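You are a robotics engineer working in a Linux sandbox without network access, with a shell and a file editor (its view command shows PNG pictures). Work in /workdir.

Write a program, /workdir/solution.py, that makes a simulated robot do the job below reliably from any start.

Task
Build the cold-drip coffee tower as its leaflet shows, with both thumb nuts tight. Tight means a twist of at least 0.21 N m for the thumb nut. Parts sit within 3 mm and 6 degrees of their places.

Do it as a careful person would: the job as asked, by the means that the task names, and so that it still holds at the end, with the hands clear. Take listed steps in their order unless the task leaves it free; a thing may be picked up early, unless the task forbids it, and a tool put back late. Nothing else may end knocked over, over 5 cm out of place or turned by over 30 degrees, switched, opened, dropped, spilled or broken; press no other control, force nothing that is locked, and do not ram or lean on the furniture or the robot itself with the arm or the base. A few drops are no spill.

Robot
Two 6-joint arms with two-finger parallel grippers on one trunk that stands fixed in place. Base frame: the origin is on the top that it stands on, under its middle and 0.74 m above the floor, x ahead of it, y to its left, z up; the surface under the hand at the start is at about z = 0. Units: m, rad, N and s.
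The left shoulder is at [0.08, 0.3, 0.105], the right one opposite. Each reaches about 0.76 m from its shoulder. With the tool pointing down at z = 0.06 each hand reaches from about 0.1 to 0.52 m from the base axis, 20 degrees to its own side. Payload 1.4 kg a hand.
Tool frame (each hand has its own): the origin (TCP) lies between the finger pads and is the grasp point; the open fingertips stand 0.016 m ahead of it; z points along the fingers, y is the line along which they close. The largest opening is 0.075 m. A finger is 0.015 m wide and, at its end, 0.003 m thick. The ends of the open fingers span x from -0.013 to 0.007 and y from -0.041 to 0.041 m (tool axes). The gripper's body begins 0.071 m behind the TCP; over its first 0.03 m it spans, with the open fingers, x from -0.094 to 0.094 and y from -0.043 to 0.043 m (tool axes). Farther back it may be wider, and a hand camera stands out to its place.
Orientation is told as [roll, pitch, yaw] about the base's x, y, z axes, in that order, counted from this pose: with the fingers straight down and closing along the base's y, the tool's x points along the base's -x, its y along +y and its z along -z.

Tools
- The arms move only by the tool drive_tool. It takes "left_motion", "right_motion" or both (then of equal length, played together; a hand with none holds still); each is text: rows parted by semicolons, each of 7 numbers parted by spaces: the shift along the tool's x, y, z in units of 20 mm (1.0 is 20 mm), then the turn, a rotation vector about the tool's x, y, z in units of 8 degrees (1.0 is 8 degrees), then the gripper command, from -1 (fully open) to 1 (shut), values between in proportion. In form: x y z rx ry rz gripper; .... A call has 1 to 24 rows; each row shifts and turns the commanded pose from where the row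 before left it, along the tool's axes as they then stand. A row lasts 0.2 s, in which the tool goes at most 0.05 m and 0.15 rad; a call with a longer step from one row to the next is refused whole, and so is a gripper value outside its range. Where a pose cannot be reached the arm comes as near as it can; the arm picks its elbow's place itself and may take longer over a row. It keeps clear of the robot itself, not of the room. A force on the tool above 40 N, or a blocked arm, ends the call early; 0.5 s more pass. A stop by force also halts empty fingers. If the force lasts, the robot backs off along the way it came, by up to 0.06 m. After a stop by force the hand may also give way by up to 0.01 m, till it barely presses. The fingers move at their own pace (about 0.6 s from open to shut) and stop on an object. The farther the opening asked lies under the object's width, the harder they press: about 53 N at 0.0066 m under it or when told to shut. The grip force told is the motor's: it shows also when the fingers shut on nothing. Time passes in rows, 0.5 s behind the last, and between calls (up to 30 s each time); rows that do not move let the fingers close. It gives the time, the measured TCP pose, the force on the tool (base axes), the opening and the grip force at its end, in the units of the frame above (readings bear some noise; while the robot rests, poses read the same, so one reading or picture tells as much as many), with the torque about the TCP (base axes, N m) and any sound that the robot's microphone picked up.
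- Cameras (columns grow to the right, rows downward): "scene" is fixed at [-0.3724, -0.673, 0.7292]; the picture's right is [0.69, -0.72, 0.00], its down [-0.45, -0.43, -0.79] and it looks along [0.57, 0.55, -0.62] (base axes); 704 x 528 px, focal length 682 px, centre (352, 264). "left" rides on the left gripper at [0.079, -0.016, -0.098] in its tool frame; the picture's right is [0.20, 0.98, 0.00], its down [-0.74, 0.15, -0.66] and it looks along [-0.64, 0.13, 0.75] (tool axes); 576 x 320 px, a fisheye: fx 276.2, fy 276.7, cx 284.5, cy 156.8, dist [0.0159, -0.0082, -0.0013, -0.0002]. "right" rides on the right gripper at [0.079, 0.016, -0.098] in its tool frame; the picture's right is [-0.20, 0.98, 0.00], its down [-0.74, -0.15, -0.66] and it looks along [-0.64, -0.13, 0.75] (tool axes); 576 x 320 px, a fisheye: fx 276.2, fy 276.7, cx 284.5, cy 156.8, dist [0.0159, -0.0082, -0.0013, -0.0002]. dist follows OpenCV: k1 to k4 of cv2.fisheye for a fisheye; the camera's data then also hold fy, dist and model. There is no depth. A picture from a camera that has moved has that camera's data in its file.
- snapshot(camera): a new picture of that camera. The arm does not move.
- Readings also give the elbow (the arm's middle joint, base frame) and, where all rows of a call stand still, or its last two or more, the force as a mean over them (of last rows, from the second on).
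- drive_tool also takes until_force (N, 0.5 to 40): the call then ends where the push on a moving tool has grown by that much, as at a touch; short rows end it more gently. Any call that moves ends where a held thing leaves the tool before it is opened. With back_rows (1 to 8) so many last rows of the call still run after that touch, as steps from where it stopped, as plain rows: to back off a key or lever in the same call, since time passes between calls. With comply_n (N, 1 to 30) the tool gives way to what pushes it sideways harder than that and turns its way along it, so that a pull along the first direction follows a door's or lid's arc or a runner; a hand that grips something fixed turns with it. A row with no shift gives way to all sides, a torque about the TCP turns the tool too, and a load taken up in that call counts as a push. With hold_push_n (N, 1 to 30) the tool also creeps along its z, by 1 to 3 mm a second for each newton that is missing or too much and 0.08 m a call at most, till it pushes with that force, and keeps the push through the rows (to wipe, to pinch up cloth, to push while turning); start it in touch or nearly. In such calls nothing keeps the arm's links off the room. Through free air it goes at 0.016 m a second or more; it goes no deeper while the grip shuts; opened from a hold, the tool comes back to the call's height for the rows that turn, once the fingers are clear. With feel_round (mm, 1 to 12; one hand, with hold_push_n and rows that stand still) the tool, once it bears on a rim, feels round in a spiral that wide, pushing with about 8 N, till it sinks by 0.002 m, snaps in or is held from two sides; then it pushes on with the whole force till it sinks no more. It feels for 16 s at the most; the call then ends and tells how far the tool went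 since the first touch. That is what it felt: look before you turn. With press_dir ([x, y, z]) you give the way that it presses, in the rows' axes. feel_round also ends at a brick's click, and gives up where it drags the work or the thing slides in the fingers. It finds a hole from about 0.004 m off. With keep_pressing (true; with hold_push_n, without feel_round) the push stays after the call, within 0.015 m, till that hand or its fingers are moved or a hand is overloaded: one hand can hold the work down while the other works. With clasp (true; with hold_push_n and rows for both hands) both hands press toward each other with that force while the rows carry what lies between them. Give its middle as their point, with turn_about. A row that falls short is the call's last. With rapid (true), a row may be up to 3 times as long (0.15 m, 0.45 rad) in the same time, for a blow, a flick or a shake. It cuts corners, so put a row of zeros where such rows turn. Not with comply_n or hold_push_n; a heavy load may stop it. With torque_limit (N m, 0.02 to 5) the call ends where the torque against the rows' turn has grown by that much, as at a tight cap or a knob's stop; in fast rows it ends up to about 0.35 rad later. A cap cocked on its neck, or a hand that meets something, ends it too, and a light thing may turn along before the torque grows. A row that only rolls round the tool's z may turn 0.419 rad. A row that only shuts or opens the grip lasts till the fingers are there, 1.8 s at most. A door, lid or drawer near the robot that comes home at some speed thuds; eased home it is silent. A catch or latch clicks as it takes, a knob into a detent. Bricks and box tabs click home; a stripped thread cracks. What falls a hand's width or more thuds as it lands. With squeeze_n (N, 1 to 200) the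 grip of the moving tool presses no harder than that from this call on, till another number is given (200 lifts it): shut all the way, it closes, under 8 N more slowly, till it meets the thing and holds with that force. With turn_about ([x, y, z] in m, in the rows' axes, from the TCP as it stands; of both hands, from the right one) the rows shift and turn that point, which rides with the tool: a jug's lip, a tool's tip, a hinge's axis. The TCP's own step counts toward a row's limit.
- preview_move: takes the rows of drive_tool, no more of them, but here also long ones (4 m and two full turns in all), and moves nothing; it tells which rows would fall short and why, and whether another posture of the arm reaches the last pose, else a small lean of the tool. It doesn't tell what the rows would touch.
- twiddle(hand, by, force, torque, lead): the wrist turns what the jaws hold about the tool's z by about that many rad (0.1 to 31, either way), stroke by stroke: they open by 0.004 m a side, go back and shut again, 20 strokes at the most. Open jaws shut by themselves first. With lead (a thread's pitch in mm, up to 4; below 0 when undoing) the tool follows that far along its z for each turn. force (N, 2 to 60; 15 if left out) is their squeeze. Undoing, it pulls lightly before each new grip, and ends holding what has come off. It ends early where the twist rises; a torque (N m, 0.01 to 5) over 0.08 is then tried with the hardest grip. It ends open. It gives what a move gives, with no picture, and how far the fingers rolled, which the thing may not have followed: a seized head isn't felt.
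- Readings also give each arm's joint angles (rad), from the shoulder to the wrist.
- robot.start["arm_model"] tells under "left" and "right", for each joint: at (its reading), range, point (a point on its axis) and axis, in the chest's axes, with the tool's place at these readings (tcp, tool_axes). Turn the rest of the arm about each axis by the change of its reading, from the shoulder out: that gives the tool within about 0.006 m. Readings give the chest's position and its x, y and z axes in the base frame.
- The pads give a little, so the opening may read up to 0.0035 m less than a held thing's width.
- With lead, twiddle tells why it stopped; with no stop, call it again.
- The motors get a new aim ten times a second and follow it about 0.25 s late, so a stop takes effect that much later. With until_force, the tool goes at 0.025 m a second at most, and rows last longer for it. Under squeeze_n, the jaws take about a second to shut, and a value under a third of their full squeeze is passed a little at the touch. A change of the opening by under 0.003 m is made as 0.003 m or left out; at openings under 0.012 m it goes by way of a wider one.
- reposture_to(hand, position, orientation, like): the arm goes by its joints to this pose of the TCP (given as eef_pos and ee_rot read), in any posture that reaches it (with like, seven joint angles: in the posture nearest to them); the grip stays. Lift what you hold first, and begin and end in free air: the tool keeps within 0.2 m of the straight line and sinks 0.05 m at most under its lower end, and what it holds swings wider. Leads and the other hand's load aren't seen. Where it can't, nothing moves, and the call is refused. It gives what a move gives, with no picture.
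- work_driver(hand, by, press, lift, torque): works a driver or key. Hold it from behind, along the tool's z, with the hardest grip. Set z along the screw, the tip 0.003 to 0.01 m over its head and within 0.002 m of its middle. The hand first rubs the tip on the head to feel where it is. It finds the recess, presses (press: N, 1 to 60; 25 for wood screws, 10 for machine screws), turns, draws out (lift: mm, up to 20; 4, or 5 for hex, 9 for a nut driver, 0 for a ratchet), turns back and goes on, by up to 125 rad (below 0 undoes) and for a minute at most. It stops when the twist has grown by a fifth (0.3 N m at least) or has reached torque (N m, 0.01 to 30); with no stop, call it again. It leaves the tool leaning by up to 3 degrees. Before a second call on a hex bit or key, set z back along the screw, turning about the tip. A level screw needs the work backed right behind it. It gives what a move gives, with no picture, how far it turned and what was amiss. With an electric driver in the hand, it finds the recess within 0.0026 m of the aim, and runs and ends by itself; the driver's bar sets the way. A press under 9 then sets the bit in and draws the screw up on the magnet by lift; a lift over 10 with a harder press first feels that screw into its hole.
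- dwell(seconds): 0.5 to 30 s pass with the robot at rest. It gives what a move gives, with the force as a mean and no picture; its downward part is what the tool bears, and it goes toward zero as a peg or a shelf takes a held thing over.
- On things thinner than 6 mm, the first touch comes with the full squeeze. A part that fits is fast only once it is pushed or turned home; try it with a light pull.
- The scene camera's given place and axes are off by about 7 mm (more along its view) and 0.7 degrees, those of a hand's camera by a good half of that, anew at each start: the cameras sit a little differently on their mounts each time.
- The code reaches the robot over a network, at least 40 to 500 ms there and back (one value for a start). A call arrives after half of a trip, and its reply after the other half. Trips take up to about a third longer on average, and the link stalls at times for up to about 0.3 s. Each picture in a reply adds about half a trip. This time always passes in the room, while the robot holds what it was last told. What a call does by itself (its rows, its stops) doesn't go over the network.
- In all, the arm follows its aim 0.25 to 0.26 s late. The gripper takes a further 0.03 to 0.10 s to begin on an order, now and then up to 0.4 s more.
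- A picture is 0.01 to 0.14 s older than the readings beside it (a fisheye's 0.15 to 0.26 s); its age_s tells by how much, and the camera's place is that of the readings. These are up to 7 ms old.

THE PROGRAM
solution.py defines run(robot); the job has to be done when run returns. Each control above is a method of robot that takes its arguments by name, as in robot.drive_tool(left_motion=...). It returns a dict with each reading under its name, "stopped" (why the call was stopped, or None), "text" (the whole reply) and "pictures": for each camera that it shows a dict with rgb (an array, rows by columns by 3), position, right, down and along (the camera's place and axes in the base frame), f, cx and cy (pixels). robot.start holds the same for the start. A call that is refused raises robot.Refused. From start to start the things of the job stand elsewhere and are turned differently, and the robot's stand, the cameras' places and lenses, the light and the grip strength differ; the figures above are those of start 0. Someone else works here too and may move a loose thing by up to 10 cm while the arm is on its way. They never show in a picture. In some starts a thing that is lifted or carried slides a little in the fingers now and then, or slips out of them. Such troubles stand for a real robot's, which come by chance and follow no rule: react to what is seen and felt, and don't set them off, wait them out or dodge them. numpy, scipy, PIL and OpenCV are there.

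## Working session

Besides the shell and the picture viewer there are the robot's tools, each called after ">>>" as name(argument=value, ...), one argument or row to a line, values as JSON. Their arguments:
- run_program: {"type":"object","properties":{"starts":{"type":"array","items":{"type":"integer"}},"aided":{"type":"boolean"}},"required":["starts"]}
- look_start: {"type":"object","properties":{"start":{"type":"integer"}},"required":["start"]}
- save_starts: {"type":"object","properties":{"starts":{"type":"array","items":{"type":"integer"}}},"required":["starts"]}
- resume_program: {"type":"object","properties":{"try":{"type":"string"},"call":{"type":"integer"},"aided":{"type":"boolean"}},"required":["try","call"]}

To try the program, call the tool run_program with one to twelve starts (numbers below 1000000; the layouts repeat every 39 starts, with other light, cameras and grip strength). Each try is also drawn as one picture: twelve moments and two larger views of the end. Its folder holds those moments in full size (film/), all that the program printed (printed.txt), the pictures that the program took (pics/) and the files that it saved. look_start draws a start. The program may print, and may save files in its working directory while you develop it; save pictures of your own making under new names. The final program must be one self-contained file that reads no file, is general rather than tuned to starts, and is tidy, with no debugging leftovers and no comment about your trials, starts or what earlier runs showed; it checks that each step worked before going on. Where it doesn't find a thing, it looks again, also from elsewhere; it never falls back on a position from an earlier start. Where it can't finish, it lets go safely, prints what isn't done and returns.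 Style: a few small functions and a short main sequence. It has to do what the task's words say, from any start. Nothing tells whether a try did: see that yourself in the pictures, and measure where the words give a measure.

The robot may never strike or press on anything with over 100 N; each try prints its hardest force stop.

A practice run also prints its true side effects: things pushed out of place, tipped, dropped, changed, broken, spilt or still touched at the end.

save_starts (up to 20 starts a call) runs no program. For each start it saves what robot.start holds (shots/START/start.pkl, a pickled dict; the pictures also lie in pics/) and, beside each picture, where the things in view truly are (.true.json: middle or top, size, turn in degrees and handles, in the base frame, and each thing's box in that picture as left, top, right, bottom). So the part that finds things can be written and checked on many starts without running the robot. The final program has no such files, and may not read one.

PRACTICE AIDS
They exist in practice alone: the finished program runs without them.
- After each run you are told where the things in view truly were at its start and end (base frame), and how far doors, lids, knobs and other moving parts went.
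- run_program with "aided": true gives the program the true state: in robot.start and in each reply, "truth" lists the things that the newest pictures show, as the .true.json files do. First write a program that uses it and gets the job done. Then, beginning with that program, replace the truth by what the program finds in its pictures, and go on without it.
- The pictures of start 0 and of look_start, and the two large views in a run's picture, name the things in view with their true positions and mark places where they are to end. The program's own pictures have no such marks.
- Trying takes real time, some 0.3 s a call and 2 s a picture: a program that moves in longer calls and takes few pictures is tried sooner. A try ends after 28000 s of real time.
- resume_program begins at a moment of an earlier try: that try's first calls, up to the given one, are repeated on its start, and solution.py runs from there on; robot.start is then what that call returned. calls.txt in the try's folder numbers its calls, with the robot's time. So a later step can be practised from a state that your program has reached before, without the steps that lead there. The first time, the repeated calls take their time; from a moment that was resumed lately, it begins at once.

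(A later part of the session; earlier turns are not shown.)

```bash
cd /workdir; ls; wc -l src/*; cat /tmp/a.txt /tmp/b.txt | head -80; ls cases | head -50; du -sh cases
```

```text
cases
dev
found
mk.sh
pics
runs
shots
solution.py
src
src_017
start0
  258 src/a_geo.py
   52 src/b_shapes.py
  218 src/c_arm.py
  170 src/d_see.py
  119 src/e_fit.py
  200 src/f_rig.py
  223 src/g_find.py
  187 src/h_plan.py
  240 src/i_work.py
   92 src/j_nuts.py
  101 src/y_job.py
   16 src/z_run.py
 1876 total
20 148 JUMP tube held [-0.0, 1.5, 33.0, -1.1, -0.6, -0.1] err[ 4.8 -5.1 35.1] tilt 1.0/1
20 148 moved tube tool [-29.7  -0.3 -15.8] world z 33.6 turn -1.9 err[ 5.2 -4.4 35.2] tilt 1.5/1
Setback at the tube: no place to set the tube down.
20 153 JUMP tube held [-0.9, 0.2, -34.3, 0.1, 1.1, -0.0] err[ 3.2 -3.1 -0.8] tilt 3.3/4
20 153 moved tube tool [30.6  0.3 15.4] world z -34.2 turn 0.3 err[ 3.5 -3.4 -0.1] tilt 3.3/4
Setback at the tube: the tube does not sit right.
Setback at the tube: the base is not where it was.
Setback at the grounds: stopped in row 5 (left hand): the held thing left the tool; the commanded pose is now the measured one.
Setback at the nut: the nut is not where it was.
20 1284 JUMP lid held [0.7, -0.7, -3.2, -2.8, -5.5, -0.0] err[ 3.5 -2.6  2.6] tilt 7.9/8
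20 1284 moved lid tool [ 3.1 -0.3  1.3] world z -3.3 turn -6.2 err[ 3.6 -2.5  2.5] tilt 8.0/8
3 409 JUMP shelf held [-1.4, -0.4, -1.2, 0.1, 4.3, -1.6] err[-1.6  2.7 -0.3] tilt 5.5/5 yaw 88.5/-91.0
16 145 JUMP tube held [0.5, 0.6, -3.7, 1.0, 0.2, 0.0] err[ 2.5  1.4 -1.1] tilt 1.6/0
1 169 JUMP shelf held [-1.4, 0.4, -1.9, 0.6, 4.7, 2.8] err[ 4.7 -5.8  1.5] tilt 3.9/4 yaw 179.4/-179.0
Setback at the carafe: the carafe is not where it was.
4 329 JUMP strainer held [0.7, 0.7, -9.9, 0.9, -1.0, 0.0] err[ -2.9  -0.  -10.2] tilt 1.6/0
4 329 moved strainer tool [8.3 0.1 5.5] world z -9.9 turn 1.4 err[-2.6  0.1 -9.9] tilt 1.6/0
4 392 moved tube tool [-1.8 -0.3  1.9] world z -0.1 turn -0.8 err[ 0.9  0.2 -0.7] tilt 0.8/1
Setback at the tube: the tube did not go in.
Setback at the nut: stopped in row 6 (right hand): the held thing left the tool; the commanded pose is now the measured one.
Setback at the flask: the flask did not go in.
6 649 JUMP nut held [-2.3, -3.1, 3.7, -0.7, -2.6, -0.0] err[-1.8 -2.8 -0.8] tilt 2.6/4
6 649 moved nut tool [-5.4  0.7 -0. ] world z 3.6 turn 1.7 err[-1.8 -3.3 -1.3] tilt 2.0/4
6 902 JUMP lid held [-0.6, -1.4, 3.1, -6.9, 3.2, -0.0] err[-3.5 -4.   3.8] tilt 7.9/0
6 902 moved lid tool [-2.7 -0.1 -1. ] world z 2.6 turn 7.8 err[-3.  -4.8  3.8] tilt 8.0/0
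6 912 moved lid tool [ 2.5 -0.   1. ] world z -2.6 turn -5.4 err[-5.  -4.   0.8] tilt 6.8/9
Setback at the tube: the tube did not go in.
Setback at the tube: the tube did not go in.
Setback at the tube: the tube did not go in.
24 663 JUMP nut held [0.7, -0.6, -3.4, -3.6, -3.4, 0.0] err[ -5.  -10.   -1.8] tilt 6.2/1
t_16_0145.pkl
t_1_0169.pkl
t_20_0148.pkl
t_20_0153.pkl
t_20_1284.pkl
t_24_0663.pkl
t_3_0409.pkl
t_4_0329.pkl
t_6_0649.pkl
t_6_0902.pkl
v_16_0061.pkl
v_16_0097.pkl
v_16_0142.pkl
v_16_0228.pkl
v_16_0282.pkl
v_16_0326.pkl
v_16_0372.pkl
v_16_0409.pkl
v_16_0520.pkl
v_16_0574.pkl
v_1_0061.pkl
v_1_0099.pkl
v_1_0134.pkl
v_1_0171.pkl
v_1_0229.pkl
v_1_0277.pkl
v_1_0313.pkl
v_1_0359.pkl
v_1_0403.pkl
v_1_0459.pkl
v_20_0065.pkl
v_20_0107.pkl
v_20_0145.pkl
v_20_0245.pkl
v_20_0394.pkl
v_20_0430.pkl
v_20_0471.pkl
v_20_0523.pkl
v_20_0584.pkl
v_20_1002.pkl
v_20_1217.pkl
v_20_1257.pkl
v_22_0059.pkl
v_22_0096.pkl
v_22_0134.pkl
v_22_0337.pkl
v_22_0373.pkl
v_22_0411.pkl
v_22_0453.pkl
v_22_0490.pkl
360M	cases
```

```bash
cd /workdir; cat src/a_geo.py src/b_shapes.py src/c_arm.py
```

```text
"""Builds the cold-drip coffee tower of the leaflet with two arms and their hand cameras.

A survey calibrates the arms and finds the parts. A Kalman filter then keeps the arms' errors and
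every pose up to date from the outlines seen in each picture, and each step is planned against
those poses, carried out and checked by eye. Poses are 4 x 4 matrices; units are m, rad and N.
"""
from collections import namedtuple
from contextlib import suppress
from functools import cached_property, lru_cache
from itertools import islice

import cv2
import numpy as np
from scipy import ndimage, sparse
from scipy.linalg import block_diag
from scipy.optimize import nnls
from scipy.spatial import ConvexHull
from scipy.spatial.transform import Rotation

MM = 1e-3
DEG = np.pi / 180
norm = np.linalg.norm
inv = np.linalg.inv


class Trouble(Exception):
    """A step did not work."""


class Stopped(Trouble):
    """A move ended early."""


# ---------------------------------------------------------------- poses and kinematics

def shift(x=0., y=0., z=0.):
    offset = np.stack(np.broadcast_arrays(x, y, z), -1)
    pose = np.tile(np.eye(4), offset.shape[:-1] + (1, 1))
    pose[..., :3, 3] = offset
    return pose


def spin(axis, angle):
    pose = np.tile(np.eye(4), np.shape(angle) + (1, 1))
    i, j = (axis + 1) % 3, (axis + 2) % 3
    pose[..., i, i] = pose[..., j, j] = np.cos(angle)
    pose[..., j, i], pose[..., i, j] = np.sin(angle), -np.sin(angle)
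    return pose


def nudge(step):
    """The pose of a shift and a rotation vector."""
    pose = shift(*step.T[:3])
    pose[..., :3, :3] = Rotation.from_rotvec(step[..., 3:]).as_matrix()
    return pose


def step_of(pose):
    return np.concatenate([pose[..., :3, 3], Rotation.from_matrix(pose[..., :3, :3]).as_rotvec()], -1)


def carry(pose, points):
    return points @ np.swapaxes(pose[..., :3, :3], -1, -2) + pose[..., None, :3, 3]


def unit(vectors):
    return vectors / (norm(vectors, axis=-1, keepdims=True) + 1e-12)


def adjoint(pose):
    """Maps a small step in the pose's own axes to the same motion in the outer frame."""
    turn = pose[:3, :3]
    return np.block([[turn, np.cross(pose[:3, 3], turn.T).T], [np.zeros((3, 3)), turn]])


DOWN = np.diag([-1., 1, -1, 1])
SIDES = {'left': 1, 'right': -1}
LINKS = [(shift(), 2), (shift(.02), 1), (shift(z=.264), 1), (shift(-.06, 0, .245), 1),
         (shift(z=.074), 0), (shift(), 2)]
TCP = shift(.044, 0, .1663)
LOW = np.array([-2.5, -1.536, .035, -1.536, -1.536, -2.059])
HIGH = np.array([2.5, 2.059, 3.054, 1.536, 1.536, 2.059])


def pointing(heading, tilt):
    """The tool's axes with the fingers leaning from straight down by tilt, toward heading."""
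    return spin(2, heading) @ spin(1, -np.asarray(tilt)) @ DOWN


def frames(stand, q):
    """The frames of the six joints and, last, the tool, for an arm on this stand."""
    chain = [stand]
    for (link, axis), angle in zip(LINKS, np.moveaxis(q, -1, 0)):
        chain.append(chain[-1] @ link @ spin(axis, angle))
    return chain[1:] + [chain[-1] @ TCP]


def solve(stand, pose):
    """The joint angles of a tool pose; nan where it is too far away."""
    pose = inv(stand) @ pose
    x, y, z = np.moveaxis((pose @ inv(TCP))[..., :3, 3], -1, 0)
    swing = np.arctan2(y, x)
    wrist = spin(2, -swing) @ pose
    pitch = np.arctan2(wrist[..., 0, 2], wrist[..., 2, 2]) % (2 * np.pi)
    out, up = np.hypot(x, y) - .02 - .074 * np.sin(pitch), z - .074 * np.cos(pitch)
    upper, fore = .264, np.hypot(.06, .245)
    cosine = (out ** 2 + up ** 2 - upper ** 2 - fore ** 2) / (2 * upper * fore)
    bend = np.arccos(np.where(abs(cosine) < 1, cosine, np.nan))
    shoulder = np.arctan2(out, up) - np.arctan2(fore * np.sin(bend), upper + fore * cosine)
    elbow = bend + np.arctan2(.06, .245)
    return np.stack([swing, shoulder, elbow, pitch - shoulder - elbow,
                     -np.arcsin(np.clip(wrist[..., 1, 2], -1, 1)),
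                     np.arctan2(wrist[..., 1, 0], wrist[..., 1, 1])], -1)


def twists(stand, q):
    """The motion in the base frame for a unit turn of each joint, as columns."""
    return np.stack([adjoint(frame)[:, 3 + axis] for frame, (_, axis) in zip(frames(stand, q), LINKS)], 1)


# ---------------------------------------------------------------- shapes

def span(a, b, c):
    """Where a t^2 + 2 b t + c is negative."""
    root = np.sqrt(np.where(b * b > a * c, b * b - a * c, np.nan))
    return (-b - root) / a, (-b + root) / a


class Solid:
    """A simple body with a colour and points all over its surface."""

    @cached_property
    def ball(self):
        centre = (self.points.min(0) + self.points.max(0)) / 2
        return centre, 1.03 * norm(self.points - centre, axis=1).max()


class Round(Solid):
    """A cylinder along z with an optional bore, given in mm."""

    def __init__(self, colour, radius, low, high, bore=0., x=0.):
        self.colour = colour
        self.radius, self.low, self.high, self.bore, self.x = np.array([radius, low, high, bore, x]) * MM
        levels = np.linspace(self.low, self.high, 2 + int((high - low) / 8))
        self.points = np.vstack([self.circle(self.radius, z, 8 * MM)[0] for z in levels])

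    def circle(self, radius, z, gap):
        angle = np.linspace(0, 2 * np.pi, 4 * max(2, int(1.6 * radius / gap)), endpoint=False)
        cos, sin = np.cos(angle), np.sin(angle)
        return np.array([self.x + radius * cos, radius * sin, z + 0 * cos]).T, np.array([-sin, cos, 0 * cos]).T

    def distance(self, points):
        out = np.hypot(points[:, 0] - self.x, points[:, 1])
        side = np.maximum(out - self.radius, self.bore - out if self.bore else -1)
        end = np.maximum(self.low - points[:, 2], points[:, 2] - self.high)
        return np.where((side > 0) & (end > 0), np.hypot(side, end), np.maximum(side, end))

    def hit(self, eye, rays):
        flat = eye[:2] - [self.x, 0]
        a, b, c = (rays[:, :2] ** 2).sum(1) + 1e-12, rays[:, :2] @ flat, flat @ flat
        ends = (np.array([[self.low], [self.high]]) - eye[2]) / (rays[:, 2] + 1e-12)
        near, far = span(a, b, c - self.radius ** 2)
        near, far = np.maximum(near, ends.min(0)), np.minimum(far, ends.max(0))
        if self.bore:
            enter, leave = span(a, b, c - self.bore ** 2)
            near = np.where((enter < near) & (near < leave), leave, near)
        return np.where((near < far) & (near > 0), near, np.inf)

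    def edges(self, eye, gap):
        """Points and directions of the rims and of the sides as seen from the eye."""
        lines = [self.circle(r, z, gap) for r in (self.radius, self.bore) if r for z in (self.low, self.high)]
        bearing = np.arctan2(eye[1], eye[0] - self.x)
        half = np.arccos(min(1, self.radius / np.hypot(eye[0] - self.x, eye[1])))
        sides = [[(self.x + self.radius * np.cos(angle), self.radius * np.sin(angle), z) for z in (self.low, self.high)]
                 for angle in (bearing - half, bearing + half)]
        return lines + [segments(np.array(sides), gap)]


def segments(ends, gap):
    """Points along some straight lines, and the lines' directions there."""
    ways = ends[:, 1] - ends[:, 0]
    counts = 1 + (norm(ways, axis=1) / gap).astype(int)
    line = np.repeat(np.arange(len(ends)), counts)
    parts = (np.cumsum(counts)[line] - np.arange(len(line)) - .5) / counts[line]
    return ends[line, 0] + parts[:, None] * ways[line], unit(ways)[line]


class Hull(Solid):
    """The convex hull of corners given in mm."""

    def __init__(self, colour, corners):
        self.colour = colour
        hull = ConvexHull(np.array(corners) * MM)
        self.planes = np.unique(hull.equations.round(7), axis=0)
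        self.lines = np.array([hull.points[np.intersect1d(hull.simplices[i], hull.simplices[j])]
                               for i, others in enumerate(hull.neighbors) for j in others
                               if i < j and hull.equations[i, :3] @ hull.equations[j, :3] < .999])
        grid = np.mgrid[tuple(slice(a, b, 8 * MM) for a, b in zip(hull.min_bound, hull.max_bound + 8 * MM))]
        grid = grid.reshape(3, -1).T
        heights = grid @ self.planes[:, :3].T + self.planes[:, 3]
        faces = grid - heights.max(1)[:, None] * self.planes[heights.argmax(1), :3]
        faces = faces[(abs(heights.max(1)) < 4.1 * MM) & (self.distance(faces) < 1e-6)]
        self.points = np.vstack([hull.points, faces, segments(self.lines, 8 * MM)[0]])

    def distance(self, points):
        return (self.planes[:, :3] @ points.T + self.planes[:, 3:]).max(0)

    def hit(self, eye, rays):
        slope = self.planes[:, :3] @ rays.T + 1e-12
        reach = -(self.planes[:, :3] @ eye + self.planes[:, 3])[:, None] / slope
        near, far = np.where(slope < 0, reach, -np.inf).max(0), np.where(slope > 0, reach, np.inf).min(0)
        return np.where((near < far) & (near > 0), near, np.inf)

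    def edges(self, eye, gap):
        return [segments(self.lines, gap)]


def box(colour, xs, ys, zs, bevels=((0, 0, 0),)):
    """A box whose corners are drawn in by each of the bevels."""
    return Hull(colour, [(xs[i] + dx * (1 - 2 * i), ys[j] + dy * (1 - 2 * j), zs[k] + dz * (1 - 2 * k))
                         for i, j, k in np.ndindex(2, 2, 2) for dx, dy, dz in bevels])


class Thing:
    """Solids that move as one. The pose is in the base frame, or in the tool's while an arm holds it."""

    def __init__(self, kind, pose, solids=None):
        self.kind, self.local, self.holder = kind, pose, None
        self.rested, self.missed, self.unclear = None, 0, False
        self.solids = solids or SHAPES[kind]
        self.points = np.vstack([solid.points for solid in self.solids])
        self.middle = (self.points.min(0) + self.points.max(0)) / 2
        self.radius = 1.03 * norm(self.points - self.middle, axis=1).max()

    @property
    def pose(self):
        return self.holder.pose @ self.local if self.holder else self.local

    @property
    def centre(self):
        return carry(self.pose, self.middle[None])[0]

    def distance(self, points):
        inside = carry(inv(self.pose), points)
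        return np.min([solid.distance(inside) for solid in self.solids], 0)

    def meet(self, eye, rays):
        """How far rays in the thing's own frame go till they meet it, and the colour there."""
        reach, colour = np.full(len(rays), np.inf), np.full(len(rays), -1)
        for solid in self.solids:
            centre, radius = solid.ball
            clear = (centre - eye) @ (centre - eye) - radius ** 2
            near = np.flatnonzero(rays @ (centre - eye) > (clear ** .5 if clear > 0 else -np.inf))
            if len(near):
                met = solid.hit(eye, rays[near])
                first = met < reach[near]
                reach[near[first]], colour[near[first]] = met[first], COLOURS.index(solid.colour)
        return reach, colour


# Each thing has its origin under its middle, and z along its axis.
SHAPES = {
    'table': [box('table', (-200, 640), (-700, 700), (-30, 0))],
    'board': [box('blue', (-164, 164), (-429.3, 429.3), (9.9, 10)), box('table', (-165, 165), (-430, 430), (0, 9.9))]
             + [box('vague', (42, 112), ys, (10, 32)) for ys in ((-229, -216), (-172, -159))]
             + [box('vague', xs, (-216, -172), (10, 32)) for xs in ((42, 55), (99, 112))]
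             + [box('vague', (x - 3, x + 3), (y - 3, y + 3), (10, 22)) for x in (-100, -35) for y in (-170, -230)],
    'base': [box('vague', (-99, 99), (-54.2, 54.2), (0, 7)),
             box('wood', (-100, 100), (-55, 55), (6, 25), 1.5 * (1 - np.eye(3))), Round('vague', 36.5, 24, 28, 30)]
            + [Round('brass', *part, x=x) for x in (-75, 75) for part in ((4, 25, 216.5), (3, 216.5, 219))],
    'carafe': [Round('glass', 29, 0, 66, 27), Round('glass', 27.5, 0, 3), Round('orange', 29.6, 45.5, 59.5, 28.9)],
    'tube': [Round('dark', 9, 0, 80, 4.5)],
    'shelf': [Round('wood', 36, 0, 10, 21.5)] + [box('wood', xs, (-14, 14), (0, 10), 3.5 * np.eye(3)[:2]) for xs in ((-90, -28), (28, 90))],
    'grounds': [Round('glass', 20, 0, 16), Round('glass', 26, 16, 54, 24)],
    'strainer': [Round('steel', 21.5, 0, 3), Round('steel', 21.7, 3, 45.5, 19.5)],
    'flask': [Round('brass', 2.5, 0, 4), Round('brass', 7, 4, 10.5), Round('glass', 20, 10.5, 20.5), Round('glass', 29, 20.5, 78.5, 27)],
    'lid': [Round('wood', 25, 0, 7), Round('wood', 29, 7, 14), Round('brass', 9, 14, 28), Round('brass', 7, 28, 30)],
    'nut': [Round('brass', 8, 0, 4, 4), Round('brass', 13.8, 4, 14, 4)],
    'leaflet': [Hull('paper', [(x, y, z) for x, z in ((-97, 0), (-97, 12), (25, 265), (50, 265), (97, 0)) for y in (-210, 210)])],
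    'foot': [box('vague', (-42, 42), (-104, 104), (0, 22)), Round('vague', 48, 22, 140)],
    'mast': [Round('vague', 52, 0, 110), Round('vague', 35, 110, 900)],
}


def finger(side, opening):
    """The tip and the root of a finger, from cuts across it: z, least x and thickness."""
    cuts = [(16, -9, 3), (-22, -40, 13), (-60, -94, 27)]
    return [Hull('dark', [(x, side * (opening / 2 + y), z) for z, back, thick in pair
                          for x in (7, back) for y in (0, thick)]) for pair in zip(cuts, cuts[1:])]


@lru_cache(None)
def hand(side, opening):
    """The solids of a gripper in its tool frame, for an opening in mm."""
    eye = -18 * side
    stalk = [(x, y + dy, z + dz) for x, y, z in ((-15, 0, -125), (88, eye, -113)) for dy in (-6, 6) for dz in (-6, 6)]
    return finger(1, opening) + finger(-1, opening) + [
        box('dark', (-96, 9), (-43, 43), (-88, -60)), box('dark', (-97, -17), (-28, 28), (-112, -88)),
        Round('dark', 31, -200, -88, x=-44), Hull('dark', stalk),
        box('dark', (76, 102), (eye - 13, eye + 13), (-124, -98))]


def limb(joint, start, end, radius):
    """A link as a rod between two points (x, z) of a joint's frame, in mm."""
    dx, dz = np.subtract(end, start)
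    return joint, shift(start[0] * MM, 0, start[1] * MM) @ spin(1, np.arctan2(dx, dz)), Round('dark', radius, -25, np.hypot(dx, dz) + 25)


LIMBS = [limb(1, (0, 0), (0, 264), 45), limb(2, (0, 0), (-60, 50), 45), limb(2, (-60, 50), (-60, 245), 40),
         limb(3, (0, 0), (-50, 70), 40), limb(3, (-65, 74), (0, 74), 35)]


# ---------------------------------------------------------------- the arms

OPEN, SHUT = .075, .004
# How far each joint trails its command, unloaded and for each N m; the links' weights and their places.
DRAG = np.array([[7, 3, 5, 11, 11.5, 14.5], [0, 2.3, 2.3, 4.5, 12, 0]]) * 1e-3
WEIGHTS = [(0, 0, 0, 0), (9.8, 0, 0, .13), (8.8, -.06, 0, .13), (4.4, -.04, 0, .06), (3.9, 0, 0, .03), (6.9, .005, 0, .08)]
# How far an arm may truly be from its readings: joint offsets, backlash, sag, a slowly changing
# rest, the shift and turn of its stand, and those of the camera on its mount.
SPREAD = np.r_[.02, .02, .03, .04, .04, .04, [.003] * 6, 1e-5, .03, .03, .06, .1, .3,
               [.001] * 6, [.003] * 3, .015, .02, 1e-5, [.003] * 3, [.005] * 3]
WOBBLE, STAND, MOUNT = slice(18, 24), slice(24, 30), slice(30, 36)


class Arm:
    """One arm: its readings, its last command, and what is known of its friction and errors."""

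    def __init__(self, name, start):
        self.name, self.side = name, SIDES[name]
        self.plan = shift(.06, .3 * self.side, .105)
        self.errors, self.held, self.opening, self.aim = np.zeros(len(SPREAD)), None, OPEN, None
        self.leads, self.way, self.gains, self.grasp = np.zeros((2, 6)), np.zeros(6), np.ones(3, np.float32), None
        self.read(start)
        picture = start['pictures'][name]
        camera = shift(*picture['position'])
        camera[:3, :3] = Rotation.from_matrix(np.c_[picture['right'], picture['down'], picture['along']]).as_matrix()
        self.mount = inv(self.pose) @ camera

    def read(self, reply):
        told = shift(*reply[self.name + '_eef_pos'])
        told[:3, :3] = Rotation.from_euler('xyz', reply[self.name + '_ee_rot']).as_matrix()
        self.reading = solve(self.plan, told @ DOWN)
        self.aim = self.reading if self.aim is None else self.aim
        self.width = reply[self.name + '_gripper_width']
        self.force, self.torque = reply[self.name + '_force'], reply[self.name + '_wrist_torque']
        self.correct()

    def error_map(self, q, lead):
        """The joints' errors for a unit of each of the arm's error terms."""
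        motion = twists(self.plan, q)
        centre = carry(frames(self.plan, q)[-1], np.array([[-.04, 0, -.1]]))[0]
        weight = -(motion[2] + np.cross(motion[3:].T, centre)[:, 2])
        return np.hstack([np.eye(6), np.diag(-np.tanh(lead / .004)), np.diag(weight), np.eye(6)])

    def correct(self):
        """Works out the true joint angles and tool pose from the readings."""
        self.map = self.error_map(self.reading, self.aim - self.reading)
        self.q = self.reading + self.map @ self.errors[:WOBBLE.stop]
        self.stand = self.plan @ nudge(self.errors[STAND])
        self.pose = frames(self.stand, self.q)[-1]

    @property
    def camera(self):
        """The camera's pose in the tool frame."""
        return self.mount @ nudge(self.errors[MOUNT])

    def slack(self, q):
        """How far true joint angles are inside their useful ranges; -1 where there are none."""
        bend, q = q[..., 2], q - self.errors[:6]
        out = .02 + .264 * np.sin(q[..., 1]) + .252 * np.sin(q[..., 1] + bend - .24) + .074 * np.sin(q[..., 1:4].sum(-1))
        return np.nan_to_num(np.min([np.minimum(q - LOW, HIGH - q).min(-1), bend - .5, 2.75 - bend, 4 * out - .15], 0), nan=-1)

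    def drag(self, q):
        """The lead that the command needs to move each joint down, and up."""
        chain, motion = frames(self.plan, q), twists(self.plan, q)
        moments = [weight * carry(frame, np.array([place]))[0] for frame, (weight, *place) in zip(chain, WEIGHTS)]
        beyond = np.cumsum(np.c_[moments, np.array(WEIGHTS)[:, 0]][::-1], 0)[::-1]
        load = motion[2] * beyond[:, 3] + np.cross(motion[3:].T, beyond[:, :3])[:, 2]
        return np.outer([-1, 1], DRAG[0] + DRAG[1] * abs(load)) + self.leads

    def command(self, q, lead):
        """The command that holds the joints at true angles with this lead."""
        return np.clip(q + lead - self.error_map(q, lead) @ self.errors[:WOBBLE.stop], LOW + .025, HIGH - .025)

    def aims(self, path):
        """The commands that take the joints along a true path in spite of their friction."""
        lead, last, out = self.aim - self.reading, self.q, []
        for q in path:
            moving = np.clip(lead + 10 * (q - last), *self.drag(q))
            lead, self.way = np.where(abs(q - last) > 1e-5, moving, lead), np.where(abs(q - last) > 1e-5, np.sign(q - last), self.way)
            out.append(self.command(q, lead))
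            last = q
        return out

    def spaced(self, aims):
        """These commands, with more between them wherever a step is too long for a row."""
        out = [self.aim]
        for aim in aims:
            step = step_of(inv(frames(self.plan, out[-1])[-1]) @ frames(self.plan, aim)[-1])
            out.extend(np.linspace(out[-1], aim, 2 + int(max(norm(step[:3]) / .047, norm(step[3:]) / .14)))[1:])
        return out[1:]

    def learn(self, moved, gain):
        """Takes the friction that the joints showed in the last free move into the next ones."""
        surprise = self.aim - self.reading - self.drag(self.q)
        self.leads += gain * np.clip(surprise, -.012, .012) * (moved & (np.outer([-1, 1], self.way) > 0))

    def rows(self, aims):
        """The text of drive_tool for these commands."""
        poses = frames(self.plan, np.array([self.aim] + list(aims)))[-1]
        steps = step_of(inv(poses[:-1]) @ poses[1:]) / np.repeat([.02, 8 * DEG], 3)
        return '; '.join(' '.join('%.6f' % value for value in [*step, 1 - 2 * self.opening / OPEN]) for step in steps)

    def things(self, q=None, opening=None):
        """The arm's gripper and links as things in the way."""
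        chain = frames(self.stand, self.q if q is None else q)
        gripper = Thing('hand', chain[-1], hand(self.side, round((opening or self.width) / MM)))
        return [gripper] + [Thing('link', chain[joint] @ pose, [solid]) for joint, pose, solid in LIMBS]


def paced(path, pace=1.):
    """Samples a dense joint path at the rate of rows, easing in and out."""
    poses = frames(shift(), path)[-1]
    steps = step_of(inv(poses[:-1]) @ poses[1:])
    cost = np.max([norm(steps[:, :3], axis=1) / .04, norm(steps[:, 3:], axis=1) / .11,
                   abs(np.diff(path, axis=0)).max(1) / .16], 0)
    along = np.r_[0, np.cumsum(cost / pace + 1e-9)]
    beat = np.arange(int(along[-1]) + 4)
    speed = np.minimum(np.minimum((beat + 1) / 3, ((len(beat) - beat) / 4) ** 2), 1)
    marks = np.cumsum(speed) / speed.sum() * along[-1]
    return np.stack([np.interp(marks, along, joint) for joint in path.T], 1)


def between(a, b, gap=.03):
    return np.linspace(a, b, 2 + int(abs(b - a).max() / gap))


def straight(arm, start, end, gap=.004):
    """The joint path of a straight move of the tool."""
    step = step_of(inv(start) @ end)
    count = 2 + int(max(norm(step[:3]), .1 * norm(step[3:])) / gap)
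    return solve(arm.stand, np.array([start @ nudge(step * part) for part in np.linspace(0, 1, count)]))


# ---------------------------------------------------------------- keeping clear

class Space:
    """Tells how much room an arm has to spare, with its fingers at any of some openings and with a load."""
    FAR, BERTH = .025, .055

    def __init__(self, arm, things, openings, load=()):
        self.arm = arm
        self.solids = []
        for thing in things:
            berth = self.BERTH * (thing.kind in ('hand', 'link'))
            for solid in thing.solids:
                points = carry(thing.pose, solid.points)
                self.solids.append((solid, inv(thing.pose), berth, points.min(0) - self.FAR - berth, points.max(0) + self.FAR + berth))
        points = np.vstack([solid.points for opening in openings for solid in hand(arm.side, round(opening / MM))] + list(load))
        margins = np.minimum(.001 + .06 * np.hypot(points[:, 0], points[:, 2] - .012), .007)
        cells = np.where(margins < .003, .002, np.where(margins < .006, .007, .011))[:, None]
        chosen = np.unique(np.c_[(points / cells).round(), cells], axis=0, return_index=True)[1]
        self.points, self.margins = points[chosen], margins[chosen]
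        self.balls = [(joint, carry(pose, np.linspace([0, 0, 0], [0, 0, solid.high + solid.low], 2 + int(solid.high / .035))),
                       solid.radius + .005) for joint, pose, solid in LIMBS]

    def room(self, points, margins):
        """The least distance of each set of points from the things, less the points' margins."""
        flat, reach = points.reshape(-1, 3), np.max(margins)
        columns, least = flat.T.copy(), np.minimum(flat[:, 2], self.FAR + reach)
        lowest, highest = columns.min(1) - reach, columns.max(1) + reach
        for solid, into, berth, low, high in self.solids:
            if (lowest < high).all() and (highest > low).all():
                near = np.flatnonzero(((columns > low[:, None] - reach) & (columns < high[:, None] + reach)).all(0))
                least[near] = np.minimum(least[near], solid.distance(carry(into, flat[near])) - berth)
        return (least.reshape(points.shape[:-1]) - margins).min(-1)

    def __call__(self, q):
        shape, q = np.shape(q)[:-1], np.reshape(q, (-1, 6))
        out = np.full(len(q), -1.)
        able = np.flatnonzero(self.arm.slack(q) > .01)
        for part in (able[i:i + 40] for i in range(0, len(able), 40)):
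            chain = frames(self.arm.stand, q[part])
            points = carry(chain[-1], self.points)
            links = [self.room(carry(chain[joint], centres), radius) for joint, centres, radius in self.balls]
            x, y, z = np.moveaxis(carry(inv(chain[1]), points[:, ::5]), -1, 0)
            own = np.sqrt(x ** 2 + y ** 2 + (z - np.clip(z, -.02, .27)) ** 2).min(1) - .068
            foot = norm(points[:, ::5] - [.06, .3 * self.arm.side, .04], axis=-1).min(1) - .115
            out[part] = np.min([self.room(points, self.margins), own, foot] + links, 0)
        return out.reshape(shape)


def route(space, start, goal, rng):
    """Corners of a clear joint path, by growing a tree from either end."""
    ends = np.array([start, goal])
    rooms = space(ends)

    def clear(a, b):
        path = between(a, b, .025)
        away = abs(path[:, None] - ends).max(-1)
        need = np.minimum((np.minimum(rooms, .003) - .001 + .05 * away).min(1), .012)
        return all((space(path[i::4]) >= need[i::4]).all() for i in range(min(4, len(path))))

    def branch(tree, q):
        node = min(tree, key=lambda node: norm(node[-1] - q))
        return node + [q] if clear(node[-1], q) else None

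    trees = [[[start]], [[goal]]]
    path = [start, goal] if clear(start, goal) else None
    for attempt in range(1500):
        if path:
            break
        grown, other = trees[attempt % 2], trees[1 - attempt % 2]
        node = grown[rng.integers(len(grown))][-1]
        lifted = solve(space.arm.stand, shift(*rng.normal([0, 0, .07], .04)) @ frames(space.arm.stand, node)[-1])
        q = lifted if attempt % 3 == 0 else node + rng.normal([0, -.2, -.2, 0, 0, 0], .3) * rng.uniform(.2, 1.5)
        limb = space(q) > .005 and branch(grown, q)
        if limb:
            grown.append(limb)
            rest = branch(other, q)
            path = rest and (limb + rest[-2::-1])[::1 - 2 * (attempt % 2)]
    if not path:
        raise Trouble('no clear way for the %s arm' % space.arm.name)
    corners = [0]
    while corners[-1] < len(path) - 1:
        corners.append(next(j for j in range(len(path) - 1, 0, -1) if j == corners[-1] + 1 or clear(path[corners[-1]], path[j])))
    return [path[i] for i in corners]
```

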